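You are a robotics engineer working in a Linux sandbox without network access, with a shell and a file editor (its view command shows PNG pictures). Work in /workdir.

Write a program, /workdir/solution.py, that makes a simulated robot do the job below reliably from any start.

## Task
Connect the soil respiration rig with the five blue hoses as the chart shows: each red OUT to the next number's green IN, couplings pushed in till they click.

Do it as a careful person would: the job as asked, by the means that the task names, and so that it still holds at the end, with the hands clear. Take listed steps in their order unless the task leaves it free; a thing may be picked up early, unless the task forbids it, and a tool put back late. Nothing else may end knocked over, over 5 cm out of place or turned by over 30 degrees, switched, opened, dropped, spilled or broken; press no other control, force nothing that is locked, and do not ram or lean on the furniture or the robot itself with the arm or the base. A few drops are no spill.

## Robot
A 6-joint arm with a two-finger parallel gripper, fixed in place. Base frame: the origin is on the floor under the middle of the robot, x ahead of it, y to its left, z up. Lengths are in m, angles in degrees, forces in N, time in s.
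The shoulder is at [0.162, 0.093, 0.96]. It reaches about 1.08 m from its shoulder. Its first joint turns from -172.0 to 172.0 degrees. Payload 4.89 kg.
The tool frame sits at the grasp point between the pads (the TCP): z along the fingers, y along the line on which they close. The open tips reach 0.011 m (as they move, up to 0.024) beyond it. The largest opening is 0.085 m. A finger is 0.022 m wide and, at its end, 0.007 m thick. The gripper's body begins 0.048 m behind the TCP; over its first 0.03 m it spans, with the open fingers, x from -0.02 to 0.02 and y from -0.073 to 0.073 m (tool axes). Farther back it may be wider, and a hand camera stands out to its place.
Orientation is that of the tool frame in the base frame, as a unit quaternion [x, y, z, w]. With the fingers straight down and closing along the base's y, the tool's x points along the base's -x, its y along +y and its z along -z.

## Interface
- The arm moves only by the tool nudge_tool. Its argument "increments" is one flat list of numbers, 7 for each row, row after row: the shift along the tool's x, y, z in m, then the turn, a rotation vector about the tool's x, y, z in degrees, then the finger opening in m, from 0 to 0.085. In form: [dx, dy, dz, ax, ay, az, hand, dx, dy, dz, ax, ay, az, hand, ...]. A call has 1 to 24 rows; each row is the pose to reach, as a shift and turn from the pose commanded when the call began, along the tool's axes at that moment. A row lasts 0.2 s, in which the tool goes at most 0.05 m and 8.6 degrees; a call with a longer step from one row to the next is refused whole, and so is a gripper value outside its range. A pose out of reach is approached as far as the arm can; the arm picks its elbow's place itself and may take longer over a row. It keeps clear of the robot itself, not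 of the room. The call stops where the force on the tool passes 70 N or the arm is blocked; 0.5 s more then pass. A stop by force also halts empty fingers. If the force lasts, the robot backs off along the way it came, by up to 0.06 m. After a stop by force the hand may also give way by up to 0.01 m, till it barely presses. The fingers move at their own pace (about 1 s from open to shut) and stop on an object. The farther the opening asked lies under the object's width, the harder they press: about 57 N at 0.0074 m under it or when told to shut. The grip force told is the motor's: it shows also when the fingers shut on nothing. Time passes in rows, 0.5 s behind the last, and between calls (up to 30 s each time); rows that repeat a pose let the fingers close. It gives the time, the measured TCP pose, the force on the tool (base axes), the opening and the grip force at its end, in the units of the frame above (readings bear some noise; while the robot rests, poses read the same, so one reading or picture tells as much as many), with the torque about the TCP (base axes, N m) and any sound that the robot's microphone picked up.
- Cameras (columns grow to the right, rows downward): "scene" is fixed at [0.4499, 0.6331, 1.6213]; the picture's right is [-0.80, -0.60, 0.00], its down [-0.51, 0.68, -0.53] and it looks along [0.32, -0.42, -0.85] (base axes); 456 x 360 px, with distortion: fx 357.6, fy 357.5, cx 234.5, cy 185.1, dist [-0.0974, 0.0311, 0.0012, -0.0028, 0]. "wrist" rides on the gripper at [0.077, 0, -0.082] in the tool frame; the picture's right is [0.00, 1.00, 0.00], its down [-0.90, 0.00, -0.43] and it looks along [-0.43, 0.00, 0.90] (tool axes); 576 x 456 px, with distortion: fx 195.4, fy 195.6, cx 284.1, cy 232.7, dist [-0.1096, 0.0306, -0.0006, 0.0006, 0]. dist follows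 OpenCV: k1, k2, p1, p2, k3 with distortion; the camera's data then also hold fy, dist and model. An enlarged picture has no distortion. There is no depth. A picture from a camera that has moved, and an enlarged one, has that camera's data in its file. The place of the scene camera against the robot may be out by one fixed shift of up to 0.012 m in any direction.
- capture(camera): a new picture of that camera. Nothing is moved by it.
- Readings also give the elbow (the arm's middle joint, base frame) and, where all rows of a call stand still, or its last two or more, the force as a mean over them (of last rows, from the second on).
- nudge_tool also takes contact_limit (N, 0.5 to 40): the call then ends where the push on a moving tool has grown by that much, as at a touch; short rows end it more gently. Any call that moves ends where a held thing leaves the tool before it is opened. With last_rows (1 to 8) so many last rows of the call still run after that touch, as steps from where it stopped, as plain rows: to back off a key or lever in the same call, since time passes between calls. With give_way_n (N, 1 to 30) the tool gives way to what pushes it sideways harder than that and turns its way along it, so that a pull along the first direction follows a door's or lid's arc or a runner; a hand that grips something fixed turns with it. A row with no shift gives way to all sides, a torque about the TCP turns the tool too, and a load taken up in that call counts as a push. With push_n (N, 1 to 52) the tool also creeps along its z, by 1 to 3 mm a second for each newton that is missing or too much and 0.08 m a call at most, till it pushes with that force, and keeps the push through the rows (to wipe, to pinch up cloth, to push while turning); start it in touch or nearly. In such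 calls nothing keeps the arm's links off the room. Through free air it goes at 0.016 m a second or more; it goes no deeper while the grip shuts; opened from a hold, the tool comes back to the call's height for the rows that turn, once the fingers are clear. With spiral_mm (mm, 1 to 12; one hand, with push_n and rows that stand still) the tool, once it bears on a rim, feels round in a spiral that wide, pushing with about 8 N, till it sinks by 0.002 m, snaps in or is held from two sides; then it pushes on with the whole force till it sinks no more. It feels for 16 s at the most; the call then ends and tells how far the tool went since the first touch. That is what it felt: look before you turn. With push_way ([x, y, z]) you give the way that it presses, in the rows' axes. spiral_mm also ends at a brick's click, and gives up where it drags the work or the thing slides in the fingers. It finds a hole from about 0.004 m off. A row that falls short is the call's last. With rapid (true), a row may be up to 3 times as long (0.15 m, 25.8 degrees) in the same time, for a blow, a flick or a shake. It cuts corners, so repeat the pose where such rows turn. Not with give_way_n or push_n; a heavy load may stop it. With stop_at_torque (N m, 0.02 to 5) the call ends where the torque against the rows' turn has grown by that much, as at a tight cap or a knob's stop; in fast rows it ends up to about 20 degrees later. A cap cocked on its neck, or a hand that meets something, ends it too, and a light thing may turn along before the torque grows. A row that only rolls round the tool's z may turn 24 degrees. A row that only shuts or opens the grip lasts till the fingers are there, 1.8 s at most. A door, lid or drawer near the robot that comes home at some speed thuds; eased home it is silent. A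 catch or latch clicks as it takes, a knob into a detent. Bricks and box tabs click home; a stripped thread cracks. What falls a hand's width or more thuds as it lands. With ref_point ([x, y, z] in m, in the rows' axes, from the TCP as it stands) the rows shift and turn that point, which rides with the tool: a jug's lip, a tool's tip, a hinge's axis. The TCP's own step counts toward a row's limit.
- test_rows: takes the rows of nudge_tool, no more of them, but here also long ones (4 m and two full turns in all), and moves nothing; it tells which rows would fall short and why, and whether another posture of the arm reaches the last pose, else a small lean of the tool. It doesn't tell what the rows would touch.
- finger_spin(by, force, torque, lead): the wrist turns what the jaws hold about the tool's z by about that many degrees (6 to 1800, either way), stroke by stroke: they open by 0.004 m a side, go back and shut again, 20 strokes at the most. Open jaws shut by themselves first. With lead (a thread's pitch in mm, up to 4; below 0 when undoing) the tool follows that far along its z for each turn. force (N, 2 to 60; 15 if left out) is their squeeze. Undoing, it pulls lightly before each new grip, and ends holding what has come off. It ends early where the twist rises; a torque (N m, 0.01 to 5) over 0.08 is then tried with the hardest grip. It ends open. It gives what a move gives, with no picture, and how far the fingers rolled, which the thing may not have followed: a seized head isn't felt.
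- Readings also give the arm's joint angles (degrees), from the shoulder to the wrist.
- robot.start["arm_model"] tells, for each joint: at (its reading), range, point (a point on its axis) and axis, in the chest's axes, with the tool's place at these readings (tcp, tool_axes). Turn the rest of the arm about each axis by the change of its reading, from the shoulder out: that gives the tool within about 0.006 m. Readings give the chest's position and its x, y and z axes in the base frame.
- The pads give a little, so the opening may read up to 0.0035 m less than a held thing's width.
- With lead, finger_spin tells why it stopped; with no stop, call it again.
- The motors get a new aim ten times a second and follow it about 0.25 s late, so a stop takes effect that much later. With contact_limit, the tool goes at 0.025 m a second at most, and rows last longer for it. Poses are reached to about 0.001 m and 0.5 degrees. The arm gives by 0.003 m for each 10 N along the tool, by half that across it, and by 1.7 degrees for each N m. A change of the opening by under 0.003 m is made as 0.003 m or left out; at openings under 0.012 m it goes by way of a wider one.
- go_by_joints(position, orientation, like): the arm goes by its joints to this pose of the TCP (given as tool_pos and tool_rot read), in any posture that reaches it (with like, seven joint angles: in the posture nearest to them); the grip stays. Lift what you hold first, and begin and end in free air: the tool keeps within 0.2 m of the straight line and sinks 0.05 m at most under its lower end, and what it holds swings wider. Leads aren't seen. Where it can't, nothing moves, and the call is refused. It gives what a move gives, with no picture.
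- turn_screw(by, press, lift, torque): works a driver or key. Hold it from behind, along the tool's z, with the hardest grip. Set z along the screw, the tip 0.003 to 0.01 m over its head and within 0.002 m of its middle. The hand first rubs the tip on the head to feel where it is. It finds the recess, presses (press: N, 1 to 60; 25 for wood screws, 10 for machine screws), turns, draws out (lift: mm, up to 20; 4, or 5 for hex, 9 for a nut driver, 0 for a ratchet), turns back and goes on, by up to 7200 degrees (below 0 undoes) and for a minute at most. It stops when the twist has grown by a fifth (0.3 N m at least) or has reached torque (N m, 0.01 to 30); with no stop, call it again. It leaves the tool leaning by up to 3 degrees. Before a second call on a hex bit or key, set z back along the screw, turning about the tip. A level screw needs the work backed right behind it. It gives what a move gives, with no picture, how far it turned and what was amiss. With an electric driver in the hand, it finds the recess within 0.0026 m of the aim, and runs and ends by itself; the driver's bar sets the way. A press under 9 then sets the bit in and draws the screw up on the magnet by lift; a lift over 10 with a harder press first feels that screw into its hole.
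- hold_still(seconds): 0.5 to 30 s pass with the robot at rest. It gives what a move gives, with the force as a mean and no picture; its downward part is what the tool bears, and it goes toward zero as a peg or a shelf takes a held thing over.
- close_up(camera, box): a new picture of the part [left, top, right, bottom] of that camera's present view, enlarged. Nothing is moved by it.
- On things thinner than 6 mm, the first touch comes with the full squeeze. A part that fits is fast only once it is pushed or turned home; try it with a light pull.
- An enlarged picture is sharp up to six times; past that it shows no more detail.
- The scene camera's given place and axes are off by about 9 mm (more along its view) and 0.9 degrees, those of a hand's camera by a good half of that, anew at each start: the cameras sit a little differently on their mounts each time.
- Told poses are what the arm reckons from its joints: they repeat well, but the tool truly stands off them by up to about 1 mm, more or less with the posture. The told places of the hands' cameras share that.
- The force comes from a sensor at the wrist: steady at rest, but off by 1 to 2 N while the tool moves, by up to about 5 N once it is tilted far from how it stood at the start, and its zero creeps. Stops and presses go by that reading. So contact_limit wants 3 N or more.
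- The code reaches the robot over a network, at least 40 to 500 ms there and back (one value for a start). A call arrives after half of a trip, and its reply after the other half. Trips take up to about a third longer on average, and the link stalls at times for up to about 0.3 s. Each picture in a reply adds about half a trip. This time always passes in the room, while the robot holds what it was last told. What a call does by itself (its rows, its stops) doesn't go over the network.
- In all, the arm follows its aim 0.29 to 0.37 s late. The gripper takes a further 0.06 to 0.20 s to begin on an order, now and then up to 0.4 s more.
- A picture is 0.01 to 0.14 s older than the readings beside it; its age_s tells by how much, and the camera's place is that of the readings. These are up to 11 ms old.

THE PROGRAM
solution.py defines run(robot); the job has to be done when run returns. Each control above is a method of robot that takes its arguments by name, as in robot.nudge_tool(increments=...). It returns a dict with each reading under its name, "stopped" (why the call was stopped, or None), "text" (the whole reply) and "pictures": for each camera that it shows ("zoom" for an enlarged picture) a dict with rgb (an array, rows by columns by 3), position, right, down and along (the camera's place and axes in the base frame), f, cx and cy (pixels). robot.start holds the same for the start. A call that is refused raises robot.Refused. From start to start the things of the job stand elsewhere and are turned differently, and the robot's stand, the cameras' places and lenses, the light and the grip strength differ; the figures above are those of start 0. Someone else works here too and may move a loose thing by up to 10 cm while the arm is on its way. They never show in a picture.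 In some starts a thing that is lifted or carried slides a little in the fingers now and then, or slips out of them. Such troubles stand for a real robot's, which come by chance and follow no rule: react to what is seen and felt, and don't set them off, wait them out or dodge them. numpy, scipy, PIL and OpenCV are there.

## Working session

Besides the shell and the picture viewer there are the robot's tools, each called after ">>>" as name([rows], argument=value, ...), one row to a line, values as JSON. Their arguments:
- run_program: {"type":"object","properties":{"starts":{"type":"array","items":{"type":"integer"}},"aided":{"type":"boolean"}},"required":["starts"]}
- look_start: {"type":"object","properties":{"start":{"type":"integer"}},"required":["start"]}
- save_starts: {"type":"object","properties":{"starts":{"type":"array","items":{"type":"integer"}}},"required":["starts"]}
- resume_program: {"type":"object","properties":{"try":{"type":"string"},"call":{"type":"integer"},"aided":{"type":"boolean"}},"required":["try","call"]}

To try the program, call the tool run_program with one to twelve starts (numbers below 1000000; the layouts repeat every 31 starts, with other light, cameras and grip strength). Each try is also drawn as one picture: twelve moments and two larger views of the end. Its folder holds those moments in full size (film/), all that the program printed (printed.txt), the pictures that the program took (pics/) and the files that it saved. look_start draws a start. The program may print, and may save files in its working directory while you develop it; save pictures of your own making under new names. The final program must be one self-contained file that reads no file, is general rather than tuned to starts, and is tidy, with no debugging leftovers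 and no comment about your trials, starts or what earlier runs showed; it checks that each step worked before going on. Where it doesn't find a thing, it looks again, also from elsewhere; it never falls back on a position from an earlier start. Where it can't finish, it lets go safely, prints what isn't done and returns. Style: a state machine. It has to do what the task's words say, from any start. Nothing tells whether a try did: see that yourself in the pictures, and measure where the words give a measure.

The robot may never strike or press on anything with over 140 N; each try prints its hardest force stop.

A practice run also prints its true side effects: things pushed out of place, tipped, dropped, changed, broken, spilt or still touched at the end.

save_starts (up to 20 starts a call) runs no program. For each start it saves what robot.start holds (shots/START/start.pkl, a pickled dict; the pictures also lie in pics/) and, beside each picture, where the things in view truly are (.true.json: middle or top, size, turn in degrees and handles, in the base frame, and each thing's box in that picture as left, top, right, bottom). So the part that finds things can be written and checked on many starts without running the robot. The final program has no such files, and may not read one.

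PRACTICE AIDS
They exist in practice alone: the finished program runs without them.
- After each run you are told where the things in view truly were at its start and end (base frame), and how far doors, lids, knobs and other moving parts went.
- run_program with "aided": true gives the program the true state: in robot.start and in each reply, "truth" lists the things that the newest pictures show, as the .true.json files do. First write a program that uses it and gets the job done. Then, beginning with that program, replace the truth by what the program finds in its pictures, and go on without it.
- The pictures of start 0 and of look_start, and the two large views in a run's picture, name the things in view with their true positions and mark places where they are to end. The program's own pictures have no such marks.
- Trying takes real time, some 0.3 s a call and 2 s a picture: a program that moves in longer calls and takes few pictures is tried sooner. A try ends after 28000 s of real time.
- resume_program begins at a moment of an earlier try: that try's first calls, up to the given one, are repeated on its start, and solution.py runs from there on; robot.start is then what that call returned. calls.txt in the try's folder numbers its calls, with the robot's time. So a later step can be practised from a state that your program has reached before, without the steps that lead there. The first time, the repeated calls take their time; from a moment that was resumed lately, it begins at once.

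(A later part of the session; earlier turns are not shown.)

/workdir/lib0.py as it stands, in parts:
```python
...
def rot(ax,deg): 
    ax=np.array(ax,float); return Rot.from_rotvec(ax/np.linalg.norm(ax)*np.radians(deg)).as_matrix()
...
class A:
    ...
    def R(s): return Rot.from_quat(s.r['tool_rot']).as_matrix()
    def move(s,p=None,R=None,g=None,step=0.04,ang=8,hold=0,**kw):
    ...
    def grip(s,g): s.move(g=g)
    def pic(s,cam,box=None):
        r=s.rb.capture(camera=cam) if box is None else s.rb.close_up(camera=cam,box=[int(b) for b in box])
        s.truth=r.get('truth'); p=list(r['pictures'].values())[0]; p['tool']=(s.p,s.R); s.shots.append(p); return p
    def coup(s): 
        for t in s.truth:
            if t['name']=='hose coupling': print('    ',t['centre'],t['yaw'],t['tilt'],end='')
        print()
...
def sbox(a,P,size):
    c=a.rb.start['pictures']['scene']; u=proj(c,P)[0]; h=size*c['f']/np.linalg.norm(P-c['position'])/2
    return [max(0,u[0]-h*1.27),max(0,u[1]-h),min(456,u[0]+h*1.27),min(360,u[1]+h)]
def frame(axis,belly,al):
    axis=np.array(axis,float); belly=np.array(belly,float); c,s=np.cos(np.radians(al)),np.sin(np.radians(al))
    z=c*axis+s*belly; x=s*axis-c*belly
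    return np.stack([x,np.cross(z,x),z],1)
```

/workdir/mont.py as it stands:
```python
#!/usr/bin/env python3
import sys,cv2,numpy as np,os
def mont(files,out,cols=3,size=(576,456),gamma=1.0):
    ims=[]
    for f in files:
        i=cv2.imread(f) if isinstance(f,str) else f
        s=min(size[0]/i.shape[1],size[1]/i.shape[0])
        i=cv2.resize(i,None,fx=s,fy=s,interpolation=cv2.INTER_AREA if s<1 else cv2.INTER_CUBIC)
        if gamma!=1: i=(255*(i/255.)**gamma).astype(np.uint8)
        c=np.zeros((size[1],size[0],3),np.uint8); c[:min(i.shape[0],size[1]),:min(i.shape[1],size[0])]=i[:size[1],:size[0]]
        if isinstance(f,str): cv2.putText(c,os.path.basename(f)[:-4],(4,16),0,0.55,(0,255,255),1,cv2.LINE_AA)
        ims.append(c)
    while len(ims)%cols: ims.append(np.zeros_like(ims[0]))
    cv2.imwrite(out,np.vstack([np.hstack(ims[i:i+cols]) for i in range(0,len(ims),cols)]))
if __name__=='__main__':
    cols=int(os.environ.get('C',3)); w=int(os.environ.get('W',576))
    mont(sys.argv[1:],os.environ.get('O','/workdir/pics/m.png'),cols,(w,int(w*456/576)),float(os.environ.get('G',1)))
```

>>> run_program(starts=[10])

```text
start 10: the program ran to its end; ended at 30 s after 30 calls; force stops 0; side effects: none; picture: runs/004_start10/film.png
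truly, at the start (base frame, m): air hose middle [0.568, 0.539, 0.744]; hose coupling middle [0.665, 0.58, 0.748], turned -87.0 degrees; hose coupling middle [0.668, 0.508, 0.748], turned -87.0 degrees; air hose middle [0.587, 0.362, 0.744]; hose coupling middle [0.686, 0.398, 0.748], turned -90.0 degrees; hose coupling middle [0.686, 0.326, 0.748], turned -90.0 degrees; air hose middle [0.549, 0.225, 0.744]; hose coupling middle [0.652, 0.203, 0.748], turned -122.0 degrees; hose coupling middle [0.614, 0.142, 0.748], turned -122.0 degrees; air hose middle [0.58, 0.087, 0.744]; hose coupling middle [0.682, 0.112, 0.748], turned -96.0 degrees; hose coupling middle [0.674, 0.04, 0.748], turned -96.0 degrees; air hose middle [0.506, -0.116, 0.744]; hose coupling middle [0.592, -0.055, 0.748], turned -75.0 degrees; hose coupling middle [0.611, -0.125, 0.748], turned -75.0 degrees; soil respiration rig middle [0.78, 0.2, 0.793], turned -90.0 degrees
truly, at the end (base frame, m): air hose middle [0.568, 0.539, 0.744]; hose coupling middle [0.665, 0.58, 0.748], turned -87.0 degrees; hose coupling middle [0.668, 0.508, 0.748], turned -87.0 degrees; air hose middle [0.587, 0.362, 0.744]; hose coupling middle [0.686, 0.398, 0.748], turned -90.0 degrees; hose coupling middle [0.686, 0.326, 0.748], turned -90.0 degrees; air hose middle [0.549, 0.225, 0.744]; hose coupling middle [0.652, 0.203, 0.748], turned -122.0 degrees; hose coupling middle [0.614, 0.142, 0.748], turned -122.0 degrees; air hose middle [0.58, 0.087, 0.744]; hose coupling middle [0.682, 0.112, 0.748], turned -96.0 degrees; hose coupling middle [0.674, 0.04, 0.748], turned -96.0 degrees; air hose middle [0.506, -0.116, 0.744]; hose coupling middle [0.592, -0.055, 0.748], turned -75.0 degrees; hose coupling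 middle [0.611, -0.125, 0.748], turned -75.0 degrees; soil respiration rig middle [0.78, 0.2, 0.793], turned -90.0 degrees
1.2 [0.5999, 0.0999, 1.0002] F [0.0, 0.3, 0.6] T [-0.04, -0.02, -0.01] gap 0.0305 0.1 j [-3.6, 9.0, 0.0, 101.5, 110.3, 90.0, -3.6] None {}
2.7 [0.6006, 0.0999, 0.8998] F [0.1, -0.4, 1.0] T [0.07, -0.01, -0.01] gap 0.0163 0.2 j [-3.6, 15.5, 0.0, 110.1, 125.7, 90.1, 8.0] None {}
6.3 [0.6, 0.0998, 0.9001] F [0.5, -0.5, 1.1] T [0.08, 0.07, -0.01] gap 0.0305 0.0 j [-3.8, 15.4, 0.0, 110.1, 125.5, 89.7, -82.0] None {}
9.9 [0.7794, 0.0501, 0.9999] F [-0.7, -0.5, 0.0] T [0.06, -0.1, -0.01] gap 0.0852 0.0 j [-6.7, 32.0, 0.0, 69.4, 101.2, 90.1, -6.5] None {}
13.6 [0.7794, 0.3504, 0.999] F [0.1, -0.6, 1.0] T [0.1, -0.01, -0.01] gap 0.0852 0.0 j [16.5, 44.4, 0.0, 48.9, 93.4, 90.6, 16.7] None {}
16.5 [0.7207, 0.1996, 0.9994] F [0.3, 0.2, -0.1] T [-0.02, -0.01, 0.0] gap 0.0852 0.0 j [6.6, 18.8, 0.0, 102.3, 150.8, 92.7, 5.5] None {}
20.6 [0.7398, 0.1996, 1.0] F [-0.5, -0.5, 1.1] T [0.08, -0.09, -0.01] gap 0.0852 0.1 j [5.5, 30.0, 0.0, 72.8, 103.0, 90.1, -74.5] None {}
24.7 [0.7405, 0.2, 1.0003] F [0.7, -1.2, 0.7] T [0.17, 0.09, -0.01] gap 0.0852 0.0 j [5.6, 30.3, 0.0, 72.2, 102.4, 90.4, 5.9] None {}
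28.6 [0.74, 0.2004, 0.9999] F [-0.1, 0.0, 0.8] T [0.01, -0.02, -0.01] gap 0.0852 0.0 j [5.5, 30.2, 0.0, 72.3, 102.4, 90.0, 85.5] None {}
```

```bash
cd /workdir; cd runs/004*; ls . pics | grep -v json | tr '\n' ' '; cd pics; python3 /workdir/mont.py $(ls *.png | tail -n +3 | head -9)
```

```text
.: calls.txt film film.png pics printed.txt shots.pkl solution.py  pics: 000_scene.png 000_wrist.png 003_zoom.png 006_zoom.png 007_zoom.png 009_wrist.png 010_zoom.png 011_zoom.png 014_wrist.png 015_zoom.png 016_zoom.png 018_wrist.png 019_zoom.png 020_zoom.png 023_wrist.png 024_zoom.png 025_zoom.png 027_wrist.png 028_zoom.png 029_zoom.png 032_wrist.png 033_zoom.png 034_zoom.png 
```

View /workdir/pics/m.png

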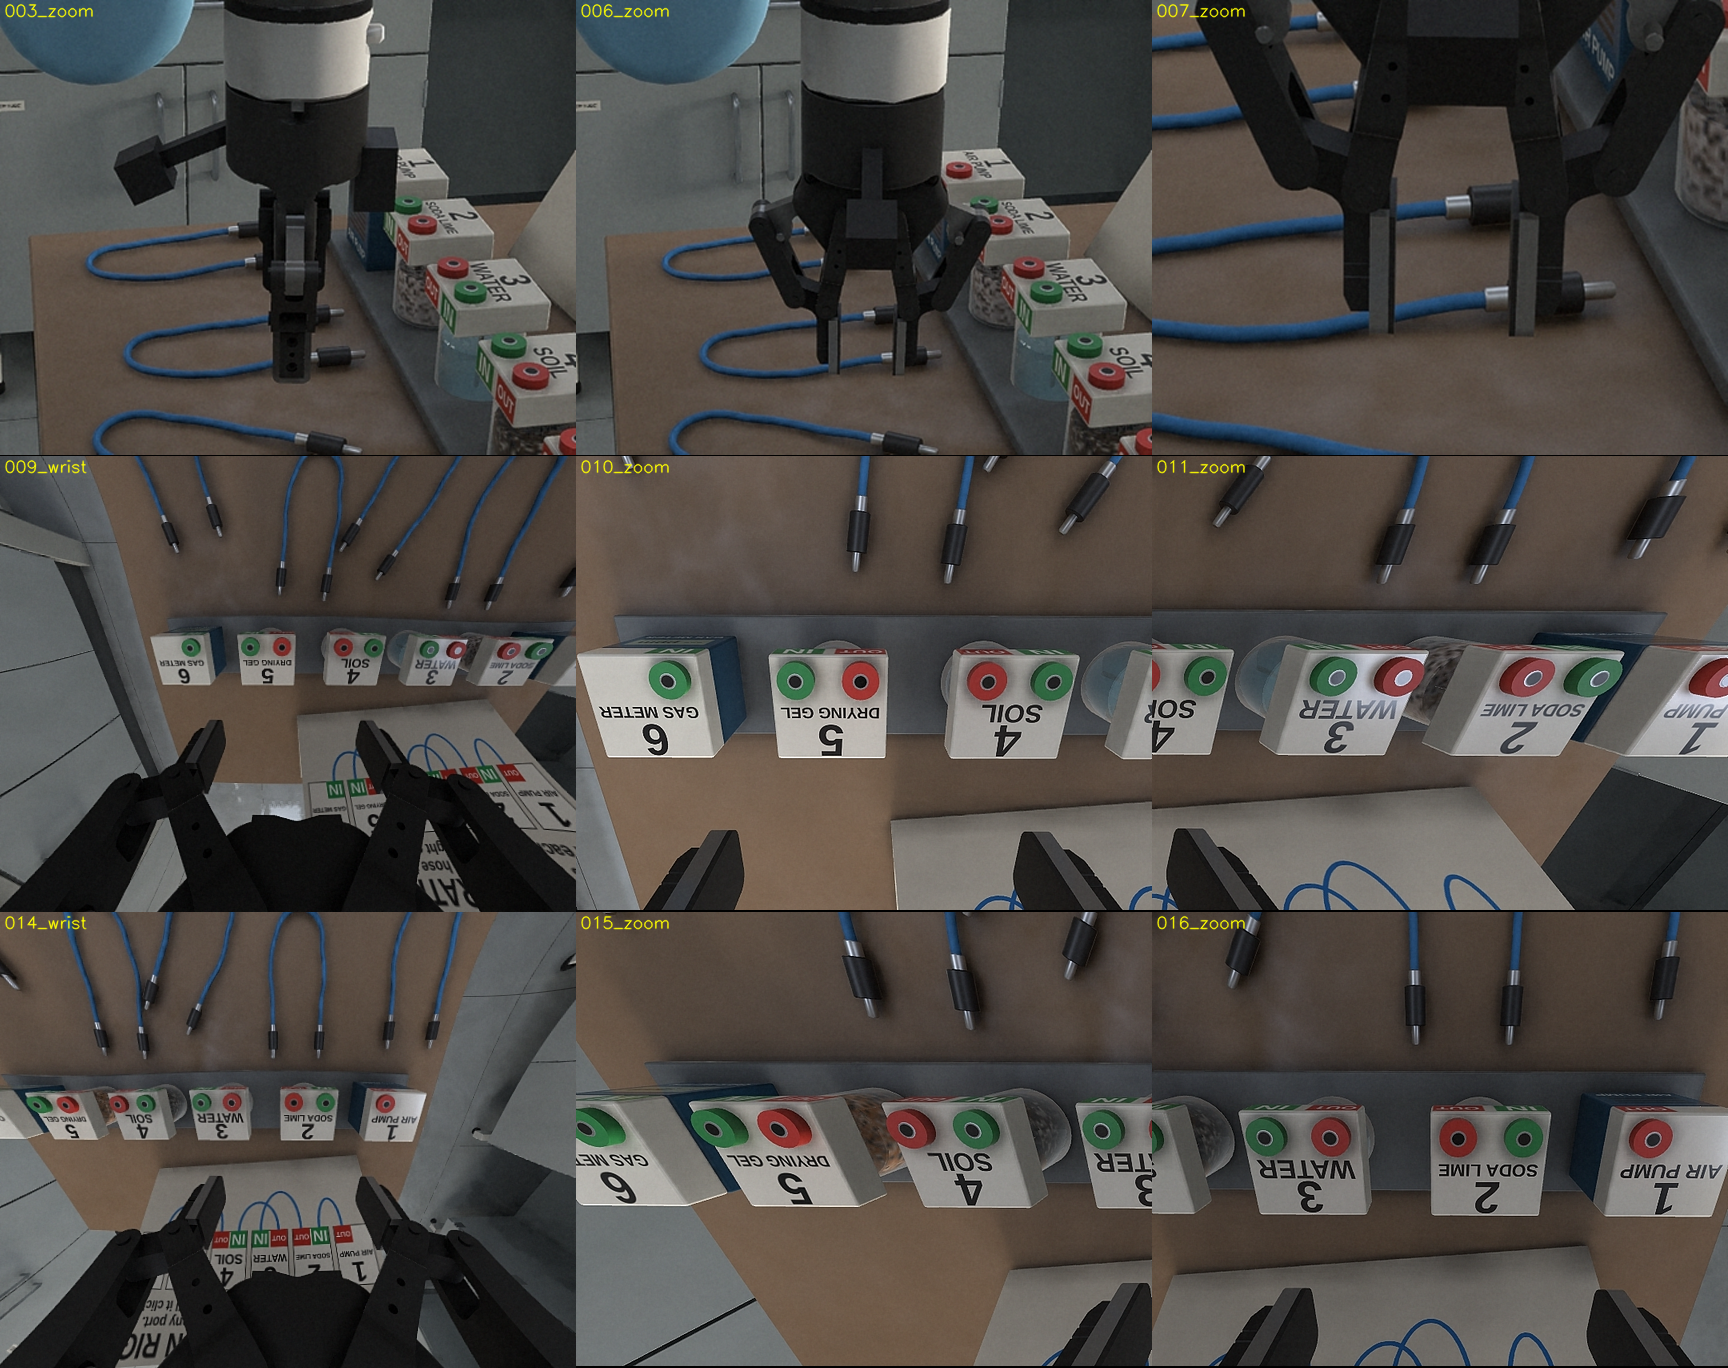

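```bash
cd /workdir; mkdir -p src; cat > src/10_base.py <<'E'
import cv2
import numpy as np
from scipy import ndimage
from scipy.optimize import least_squares
from scipy.spatial.transform import Rotation

X, Y, Z = np.eye(3)


def unit(v):
    v = np.asarray(v, float)
    return v / np.linalg.norm(v, axis=-1, keepdims=True)


def norm(v):
    return float(np.linalg.norm(v))


def turn(axis, degrees):
    return Rotation.from_rotvec(unit(axis) * degrees, degrees=True).as_matrix()


def rotvec(matrix):
    return Rotation.from_matrix(matrix).as_rotvec(degrees=True)


def angle(a, b):
    return float(np.degrees(np.arccos(np.clip(unit(a) @ unit(b), -1, 1))))


def across(v, axis):
    """The part of v that is square to the unit vector axis."""
    return v - (v @ axis) * axis


class View:
    """One picture with its camera model; mount corrects the told place of the camera."""

    def __init__(self, picture, mount=None):
        self.rgb = np.asarray(picture["rgb"])
        self.f = np.array([picture["f"], picture.get("fy", picture["f"])], float)
        self.centre = np.array([picture["cx"], picture["cy"]], float)
        self.dist = np.array(picture.get("dist", np.zeros(5)), float)
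        self.told_pos = np.array(picture["position"], float)
        axes = np.stack([picture["right"], picture["down"], picture["along"]], 1)
        self.told_rot = Rotation.from_matrix(axes).as_matrix()
        self.size = np.array(self.rgb.shape[1::-1])
        self.set_mount(np.zeros(6) if mount is None else mount)

    def set_mount(self, mount):
        self.pos = self.told_pos + self.told_rot @ mount[:3]
        self.rot = self.told_rot @ Rotation.from_rotvec(mount[3:]).as_matrix()

    def project(self, points):
        """Pixels of points; those behind or far beside the camera land far outside."""
        q = (np.asarray(points) - self.pos) @ self.rot
        depth = np.maximum(q[..., 2], 1e-4)
        x, y = q[..., 0] / depth, q[..., 1] / depth
        k1, k2, p1, p2 = self.dist[:4]
        r2 = np.minimum(x * x + y * y, 25.0)
        k = 1 + k1 * r2 + k2 * r2 * r2
        u = x * k + 2 * p1 * x * y + p2 * (r2 + 2 * x * x)
        v = y * k + p1 * (r2 + 2 * y * y) + 2 * p2 * x * y
        return np.clip(np.stack([u, v], -1) * self.f + self.centre, -1e4, 1e4)

    def rays(self, pixels):
        pixels = np.asarray(pixels, float)
        lens = np.array([[self.f[0], 0, self.centre[0]], [0, self.f[1], self.centre[1]], [0, 0, 1]])
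        flat = cv2.undistortPointsIter(pixels.reshape(-1, 1, 2), lens, self.dist, None, None,
                                       (cv2.TERM_CRITERIA_COUNT, 30, 0)).reshape(-1, 2)
        rays = unit(np.c_[flat, np.ones(len(flat))]) @ self.rot.T
        return rays.reshape(pixels.shape[:-1] + (3,))

    def sees(self, points, margin=0):
        pixels = self.project(points)
        return np.all((pixels >= margin) & (pixels <= self.size - 1 - margin), -1)

    def sample(self, points, image=None):
        """The picture's values at a two-dimensional array of points."""
        pixels = self.project(points).astype(np.float32)
        return cv2.remap(self.rgb if image is None else image, pixels, None, cv2.INTER_LINEAR)


def level_grid(low, high, z, step):
    """Points of a level rectangle; rows run along x, columns along y."""
    x, y = np.meshgrid(np.arange(low[0], high[0], step), np.arange(low[1], high[1], step), indexing="ij")
    return np.stack([x, y, np.full_like(x, z)], -1)
E
cat > /tmp/b.py <<'E'
import pickle,sys
exec(open('/workdir/src/10_base.py').read())
np.set_printoptions(precision=4,suppress=True,linewidth=200)
def find_rings(view):
    rgb=cv2.GaussianBlur(view.rgb.astype(np.float32),(0,0),0.6)
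    r,g,b=np.moveaxis(rgb,-1,0); s=r+g+b+30
    out=[]
    for colour,score,lim in (('red',(r-1.5*g+0.0*b)/s,0.07),('green',(g-np.maximum(r,b))/s,0.07)):
        mask=(score>lim).astype(np.uint8)
        cs,h=cv2.findContours(mask,cv2.RETR_CCOMP,cv2.CHAIN_APPROX_NONE)
        for c,hh in zip(cs,h[0] if h is not None else []):
            if hh[3]<0 or len(c)<12: continue
            (u,v),(a,bb),t=cv2.fitEllipse(c)
            if cv2.contourArea(c)<0.88*np.pi*a*bb/4: continue
            out.append((colour,np.array([u,v]),max(a,bb)))
    return out
S=pickle.load(open('/workdir/runs/004_start10/shots.pkl','rb'))[3:]
V=[View(p) for p in S]
obs=[]
for i,v in enumerate(V):
    L=[]
    for col,uv,d in find_rings(v):
        ray=v.rays(uv); P=v.pos+ray*(0.847-v.pos[2])/ray[2]
        L.append((col[0],P[:2].round(4).tolist()))
        if 'dist' not in S[i]: obs.append((i,uv,P,col))
    print(i,'dist' in S[i],len(L),sorted(L,key=lambda t:t[1][1])[:3])
cl=[]
for o in obs:
    for c in cl:
        if norm(c[0][2]-o[2])<0.02 and c[0][3]==o[3]: c.append(o);break
    else: cl.append([o])
cl=sorted([c for c in cl if len(c)>2],key=lambda c:c[0][2][1])
def res(x):
    for v in V: v.set_mount(x[:6])
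    P=x[6:].reshape(-1,3)
    return np.concatenate([(V[i].project(P[k])-uv)*norm(P[k]-V[i].pos)/V[i].f[0]*1000 for k,c in enumerate(cl) for i,uv,_,_ in c]+[x[:3]/0.05,x[3:6]/0.1])
r=least_squares(res,np.r_[np.zeros(6),np.concatenate([c[0][2] for c in cl])],loss='soft_l1',f_scale=0.3,x_scale=0.001)
print(r.x[:3],np.degrees(r.x[3:6])); print(r.x[6:].reshape(-1,3)); print([ (c[0][3],len(c)) for c in cl]); print(np.std(r.fun), np.abs(r.fun).max())
res(r.x)
k=0
for j,c in enumerate(cl[3:6]):
  print([(i,((V[i].project(r.x[6:].reshape(-1,3)[j+3])-uv)).round(2).tolist()) for i,uv,_,_ in c])
g=level_grid((0.72,-0.02),(0.82,0.16),r.x[8],0.0002)
im=V[1].sample(g)
c=np.array([0.686,0.398,0.748])
g=level_grid((0.64,0.31),(0.74,0.49),0.748,0.0002)
cv2.imwrite('/workdir/pics/m.png',np.hstack([im,V[5].sample(g)])[...,::-1])
E
python3 /tmp/b.py
```

```text
0 True 11 [('g', [0.7579, -0.0679]), ('g', [0.7584, 0.0074]), ('r', [0.7588, 0.0462])]
1 False 5 [('g', [0.7583, -0.068]), ('g', [0.7588, 0.0076]), ('r', [0.759, 0.0465])]
2 False 5 [('g', [0.7596, 0.1612]), ('g', [0.7602, 0.2371]), ('r', [0.7604, 0.276])]
3 True 13 [('g', [0.7567, 0.0175]), ('r', [0.7569, 0.056]), ('r', [0.7573, 0.1314])]
4 False 5 [('g', [0.7572, 0.0173]), ('r', [0.7575, 0.056]), ('r', [0.7579, 0.1316])]
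5 False 5 [('g', [0.7585, 0.2459]), ('r', [0.7587, 0.2848]), ('r', [0.7591, 0.3604])]
6 True 13 [('g', [0.7566, -0.0607]), ('g', [0.7577, 0.0134]), ('r', [0.758, 0.052])]
7 False 12 [('g', [0.7576, -0.0614]), ('g', [0.7318, -0.0316]), ('g', [0.758, 0.0135])]
8 False 12 [('g', [0.7594, 0.2411]), ('g', [0.7333, 0.2439]), ('r', [0.7597, 0.28])]
9 True 10 [('g', [0.7549, 0.0056]), ('r', [0.7552, 0.0445]), ('r', [0.7555, 0.1201])]
10 False 4 [('g', [0.7548, 0.0058]), ('r', [0.755, 0.0447]), ('r', [0.7554, 0.1205])]
11 False 5 [('g', [0.7561, 0.235]), ('r', [0.7563, 0.2738]), ('r', [0.7567, 0.3491])]
12 True 16 [('g', [0.7559, -0.063]), ('g', [0.7562, 0.012]), ('r', [0.7565, 0.0506])]
13 False 5 [('g', [0.7566, -0.0637]), ('g', [0.757, 0.0119]), ('r', [0.7572, 0.0507])]
14 False 5 [('g', [0.7582, 0.2408]), ('r', [0.7585, 0.2796]), ('r', [0.7589, 0.3555])]
15 True 12 [('r', [0.7626, 0.0511]), ('r', [0.7632, 0.1259]), ('g', [1.0215, 0.1301])]
16 False 5 [('g', [0.7625, -0.0635]), ('g', [0.763, 0.0115]), ('r', [0.7633, 0.0498])]
17 False 4 [('g', [0.7644, 0.2399]), ('r', [0.7647, 0.2787]), ('r', [0.7652, 0.3545])]
[-0.0043  0.0025 -0.0061] [-0.1378  0.0214 -0.3178]
[[ 0.7609 -0.076   0.847 ]
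 [ 0.7609  0.002   0.8469]
 [ 0.761   0.0419  0.8468]
 [ 0.761   0.1199  0.8466]
 [ 0.761   0.1599  0.8465]
 [ 0.7611  0.238   0.8465]
 [ 0.7611  0.278   0.8465]
 [ 0.7611  0.356   0.8464]
 [ 0.761   0.3959  0.8465]
 [ 0.7612  0.4744  0.846 ]]
[('green', 4), ('green', 6), ('red', 6), ('red', 6), ('green', 7), ('green', 7), ('red', 6), ('red', 6), ('green', 6), ('red', 4)]
0.13081182535392147 0.5818575495159897
[(1, [-0.04, 0.29]), (4, [-0.08, -0.01]), (7, [-0.08, -0.0]), (10, [0.01, -0.09]), (13, [0.37, -0.11]), (16, [-0.06, -0.08])]
[(1, [0.04, 0.1]), (2, [-0.13, 0.09]), (4, [-0.17, 0.01]), (7, [-0.11, -0.06]), (10, [-0.01, 0.09]), (13, [0.23, -0.19]), (16, [0.05, -0.15])]
[(2, [-0.11, 0.02]), (4, [-0.2, 0.13]), (5, [-0.03, 0.1]), (8, [0.14, -0.0]), (11, [0.19, -0.11]), (14, [0.24, -0.07]), (17, [0.02, -0.11])]
```

View /workdir/pics/m.png

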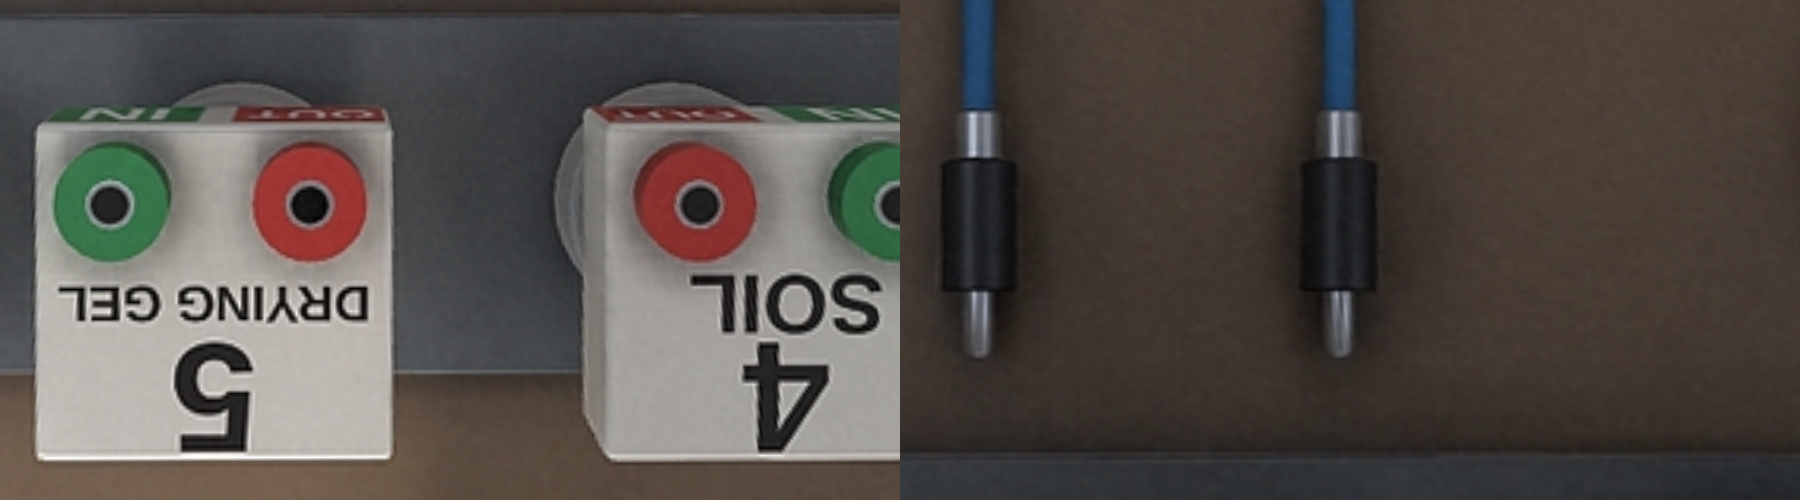

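```bash
cd /workdir; cat lib0.py - > solution.py <<'E'
def run(robot):
    a=A(robot)
    AL=50
    c=np.array([0.686,0.326,0.748]); ax=X
    def tcp(c,R,ax):  # sleeve grip point
        return c-0.006*ax-R[:,2]*0.0235+0*Z
    Rp=frame(ax,-Z,AL)
    # choose the roll sign
    sg=+1
    Rp=rot(ax,-sg*0)@Rp
    Ri=frame(-Z,X,AL)
    a.move([0.6,0.3,0.95],Ri,0.035)
    a.move(None,Ri@rot(Z,sg*80))
    a.move(None,Ri@rot(Z,sg*150))
    a.move(tcp(c,Rp,ax)+[0,0,0.06],Rp)
    a.pic('wrist'); a.pic('scene',sbox(a,c+[-0.05,0,0.05],0.25))
    a.move(tcp(c,Rp,ax)+[0,0,0.001],Rp,step=0.01)
    a.grip(0)
    a.pic('wrist',[220,240,350,340]); a.pic('scene',sbox(a,c+[-0.05,0,0.05],0.2))
    a.move([0.62,0.33,0.90],step=0.03)
    P=np.array([0.62,0.33,0.98])
    a.pic('scene',sbox(a,P-[0.05,0,0.05],0.4)); a.coup()
    for k in (120,60,0):
        a.move(P,Ri@rot(Z,sg*k))
        a.pic('scene',sbox(a,P-[0.0,0,0.0],0.4)); a.coup()
    a.pic('wrist')
    a.r=robot.hold_still(seconds=3)
    a.pic('scene',sbox(a,P-[0.0,0,0.0],0.4)); a.coup()
E
cat > show.sh <<'E'
#!/bin/bash
# show.sh [first] [count] : montage of the last run's pictures
d=$(ls -d /workdir/runs/* | tail -1); cd $d/pics; python3 /workdir/mont.py $(ls *.png | tail -n +${1:-3} | head -${2:-12})
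E
chmod +x show.sh
python3 - <<'E'
import re
s=open('/workdir/lib0.py').read()
s=s.replace("if t['name']=='hose coupling': print","if t['name']=='hose coupling' and t['centre'][2]>0.7505: print")
open('/workdir/lib0.py','w').write(s)
s=open('/workdir/solution.py').read()
s=s.replace("if t['name']=='hose coupling': print","if t['name']=='hose coupling' and t['centre'][2]>0.7505: print")
open('/workdir/solution.py','w').write(s)
E
```

```text
(no output)
```

>>> run_program(starts=[10], aided=true)

```text
start 10: the program ran to its end; ended at 28 s after 21 calls; force stops 0; side effects: none; picture: runs/005_start10/film.png
truly, at the start (base frame, m): air hose middle [0.568, 0.539, 0.744]; hose coupling middle [0.665, 0.58, 0.748], turned -87.0 degrees; hose coupling middle [0.668, 0.508, 0.748], turned -87.0 degrees; air hose middle [0.587, 0.362, 0.744]; hose coupling middle [0.686, 0.398, 0.748], turned -90.0 degrees; hose coupling middle [0.686, 0.326, 0.748], turned -90.0 degrees; air hose middle [0.549, 0.225, 0.744]; hose coupling middle [0.652, 0.203, 0.748], turned -122.0 degrees; hose coupling middle [0.614, 0.142, 0.748], turned -122.0 degrees; air hose middle [0.58, 0.087, 0.744]; hose coupling middle [0.682, 0.112, 0.748], turned -96.0 degrees; hose coupling middle [0.674, 0.04, 0.748], turned -96.0 degrees; air hose middle [0.506, -0.116, 0.744]; hose coupling middle [0.592, -0.055, 0.748], turned -75.0 degrees; hose coupling middle [0.611, -0.125, 0.748], turned -75.0 degrees; soil respiration rig middle [0.78, 0.2, 0.793], turned -90.0 degrees
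truly, at the end (base frame, m): air hose middle [0.568, 0.539, 0.744]; hose coupling middle [0.665, 0.58, 0.748], turned -87.0 degrees; hose coupling middle [0.668, 0.508, 0.748], turned -87.0 degrees; air hose middle [0.587, 0.362, 0.744]; hose coupling middle [0.686, 0.398, 0.748], turned -90.0 degrees; hose coupling middle [0.686, 0.326, 0.748], turned -90.0 degrees; air hose middle [0.549, 0.225, 0.744]; hose coupling middle [0.652, 0.203, 0.748], turned -122.0 degrees; hose coupling middle [0.614, 0.142, 0.748], turned -122.0 degrees; air hose middle [0.58, 0.087, 0.744]; hose coupling middle [0.682, 0.112, 0.748], turned -96.0 degrees; hose coupling middle [0.674, 0.04, 0.748], turned -96.0 degrees; air hose middle [0.506, -0.116, 0.744]; hose coupling middle [0.592, -0.055, 0.748], turned -75.0 degrees; hose coupling middle [0.611, -0.125, 0.748], turned -75.0 degrees; soil respiration rig middle [0.78, 0.2, 0.793], turned -90.0 degrees
2.2 [0.5999, 0.3005, 0.9496] F [-0.7, -0.3, 0.1] T [0.04, -0.1, 0.07] gap 0.0355 0.1 j [23.6, 21.6, 0.0, 124.0, 192.9, 108.1, 15.6] None {}
5.3 [0.6, 0.3004, 0.9498] F [-0.1, 0.6, -0.9] T [-0.02, -0.16, -0.03] gap 0.0355 0.1 j [23.5, 21.6, 0.0, 124.1, 193.3, 107.7, 95.8] None {}
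8.0 [0.5998, 0.3006, 0.9499] F [-1.5, 0.7, -0.4] T [-0.04, -0.24, -0.05] gap 0.0355 0.1 j [23.6, 21.7, 0.0, 124.1, 193.7, 107.9, 165.7] None {}
9.3 [0.6219, 0.3071, 0.9086] F [-0.3, 0.6, 0.5] T [-0.05, -0.01, -0.04] gap 0.0355 0.0 j [23.0, 27.4, 0.0, 120.5, 192.2, 107.0, 175.3] None {'out of reach, approached as far as the arm can': 'row 2 (row 2: joint 6 at its end (1 is at the shoulder); short by 0.024 m and 6.0 degrees)'}
11.1 [0.6237, 0.3066, 0.9043] F [-1.1, -0.1, 0.0] T [0.02, -0.14, 0.04] gap 0.0355 0.0 j [22.7, 28.2, 0.0, 120.5, 193.2, 106.4, 175.4] None {'out of reach, approached as far as the arm can': 'row 1 (row 1: joint 6 at its end (1 is at the shoulder); short by 0.005 m and 1.0 degrees)'}
12.8 [0.6237, 0.3066, 0.904] F [-1.1, -0.1, 0.4] T [0.02, -0.1, 0.05] gap 0.0 46.4 j [22.7, 28.2, 0.0, 120.5, 193.2, 106.4, 175.4] None {'mean force': [-1.19, -0.08, 0.55]}
14.6 [0.6226, 0.3172, 0.9015] F [-0.2, -0.5, -0.3] T [0.06, -0.09, 0.07] gap 0.0 46.8 j [23.9, 28.9, 0.0, 119.6, 192.6, 107.2, 175.6] None {'out of reach, approached as far as the arm can': 'row 1 (row 1: joint 6 at its end (1 is at the shoulder); short by 0.014 m and 1.0 degrees)'}

16.9 [0.62, 0.3292, 0.9804] F [-0.4, 0.3, -0.5] T [0.0, -0.13, 0.0] gap 0.0 46.5 j [25.6, 21.0, 0.0, 117.6, 185.8, 109.1, 136.9] None {}

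19.8 [0.6203, 0.3299, 0.9805] F [-0.7, -0.2, -0.5] T [0.04, -0.16, 0.05] gap 0.0 46.3 j [25.6, 21.1, 0.0, 117.5, 185.8, 109.1, 77.2] None {}

22.6 [0.62, 0.3298, 0.9794] F [-0.7, 0.7, -0.5] T [-0.04, -0.17, -0.03] gap 0.0 46.6 j [25.8, 21.2, 0.0, 117.4, 185.5, 109.5, 17.3] None {}
```

```bash
cd /workdir; C=4 W=480 ./show.sh; head -12 runs/005*/printed.txt
```

```text
2.2 [0.5999, 0.3005, 0.9496] F [-0.7, -0.3, 0.1] T [0.04, -0.1, 0.07] gap 0.0355 0.1 j [23.6, 21.6, 0.0, 124.0, 192.9, 108.1, 15.6] None {}
5.3 [0.6, 0.3004, 0.9498] F [-0.1, 0.6, -0.9] T [-0.02, -0.16, -0.03] gap 0.0355 0.1 j [23.5, 21.6, 0.0, 124.1, 193.3, 107.7, 95.8] None {}
8.0 [0.5998, 0.3006, 0.9499] F [-1.5, 0.7, -0.4] T [-0.04, -0.24, -0.05] gap 0.0355 0.1 j [23.6, 21.7, 0.0, 124.1, 193.7, 107.9, 165.7] None {}
9.3 [0.6219, 0.3071, 0.9086] F [-0.3, 0.6, 0.5] T [-0.05, -0.01, -0.04] gap 0.0355 0.0 j [23.0, 27.4, 0.0, 120.5, 192.2, 107.0, 175.3] None {'out of reach, approached as far as the arm can': 'row 2 (row 2: joint 6 at its end (1 is at the shoulder); short by 0.024 m and 6.0 degrees)'}
11.1 [0.6237, 0.3066, 0.9043] F [-1.1, -0.1, 0.0] T [0.02, -0.14, 0.04] gap 0.0355 0.0 j [22.7, 28.2, 0.0, 120.5, 193.2, 106.4, 175.4] None {'out of reach, approached as far as the arm can': 'row 1 (row 1: joint 6 at its end (1 is at the shoulder); short by 0.005 m and 1.0 degrees)'}
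12.8 [0.6237, 0.3066, 0.904] F [-1.1, -0.1, 0.4] T [0.02, -0.1, 0.05] gap 0.0 46.4 j [22.7, 28.2, 0.0, 120.5, 193.2, 106.4, 175.4] None {'mean force': [-1.19, -0.08, 0.55]}
14.6 [0.6226, 0.3172, 0.9015] F [-0.2, -0.5, -0.3] T [0.06, -0.09, 0.07] gap 0.0 46.8 j [23.9, 28.9, 0.0, 119.6, 192.6, 107.2, 175.6] None {'out of reach, approached as far as the arm can': 'row 1 (row 1: joint 6 at its end (1 is at the shoulder); short by 0.014 m and 1.0 degrees)'}

16.9 [0.62, 0.3292, 0.9804] F [-0.4, 0.3, -0.5] T [0.0, -0.13, 0.0] gap 0.0 46.5 j [25.6, 21.0, 0.0, 117.6, 185.8, 109.1, 136.9] None {}

19.8 [0.6203, 0.3299, 0.9805] F [-0.7, -0.2, -0.5] T [0.04, -0.16, 0.05] gap 0.0 46.3 j [25.6, 21.1, 0.0, 117.5, 185.8, 109.1, 77.2] None {}
```

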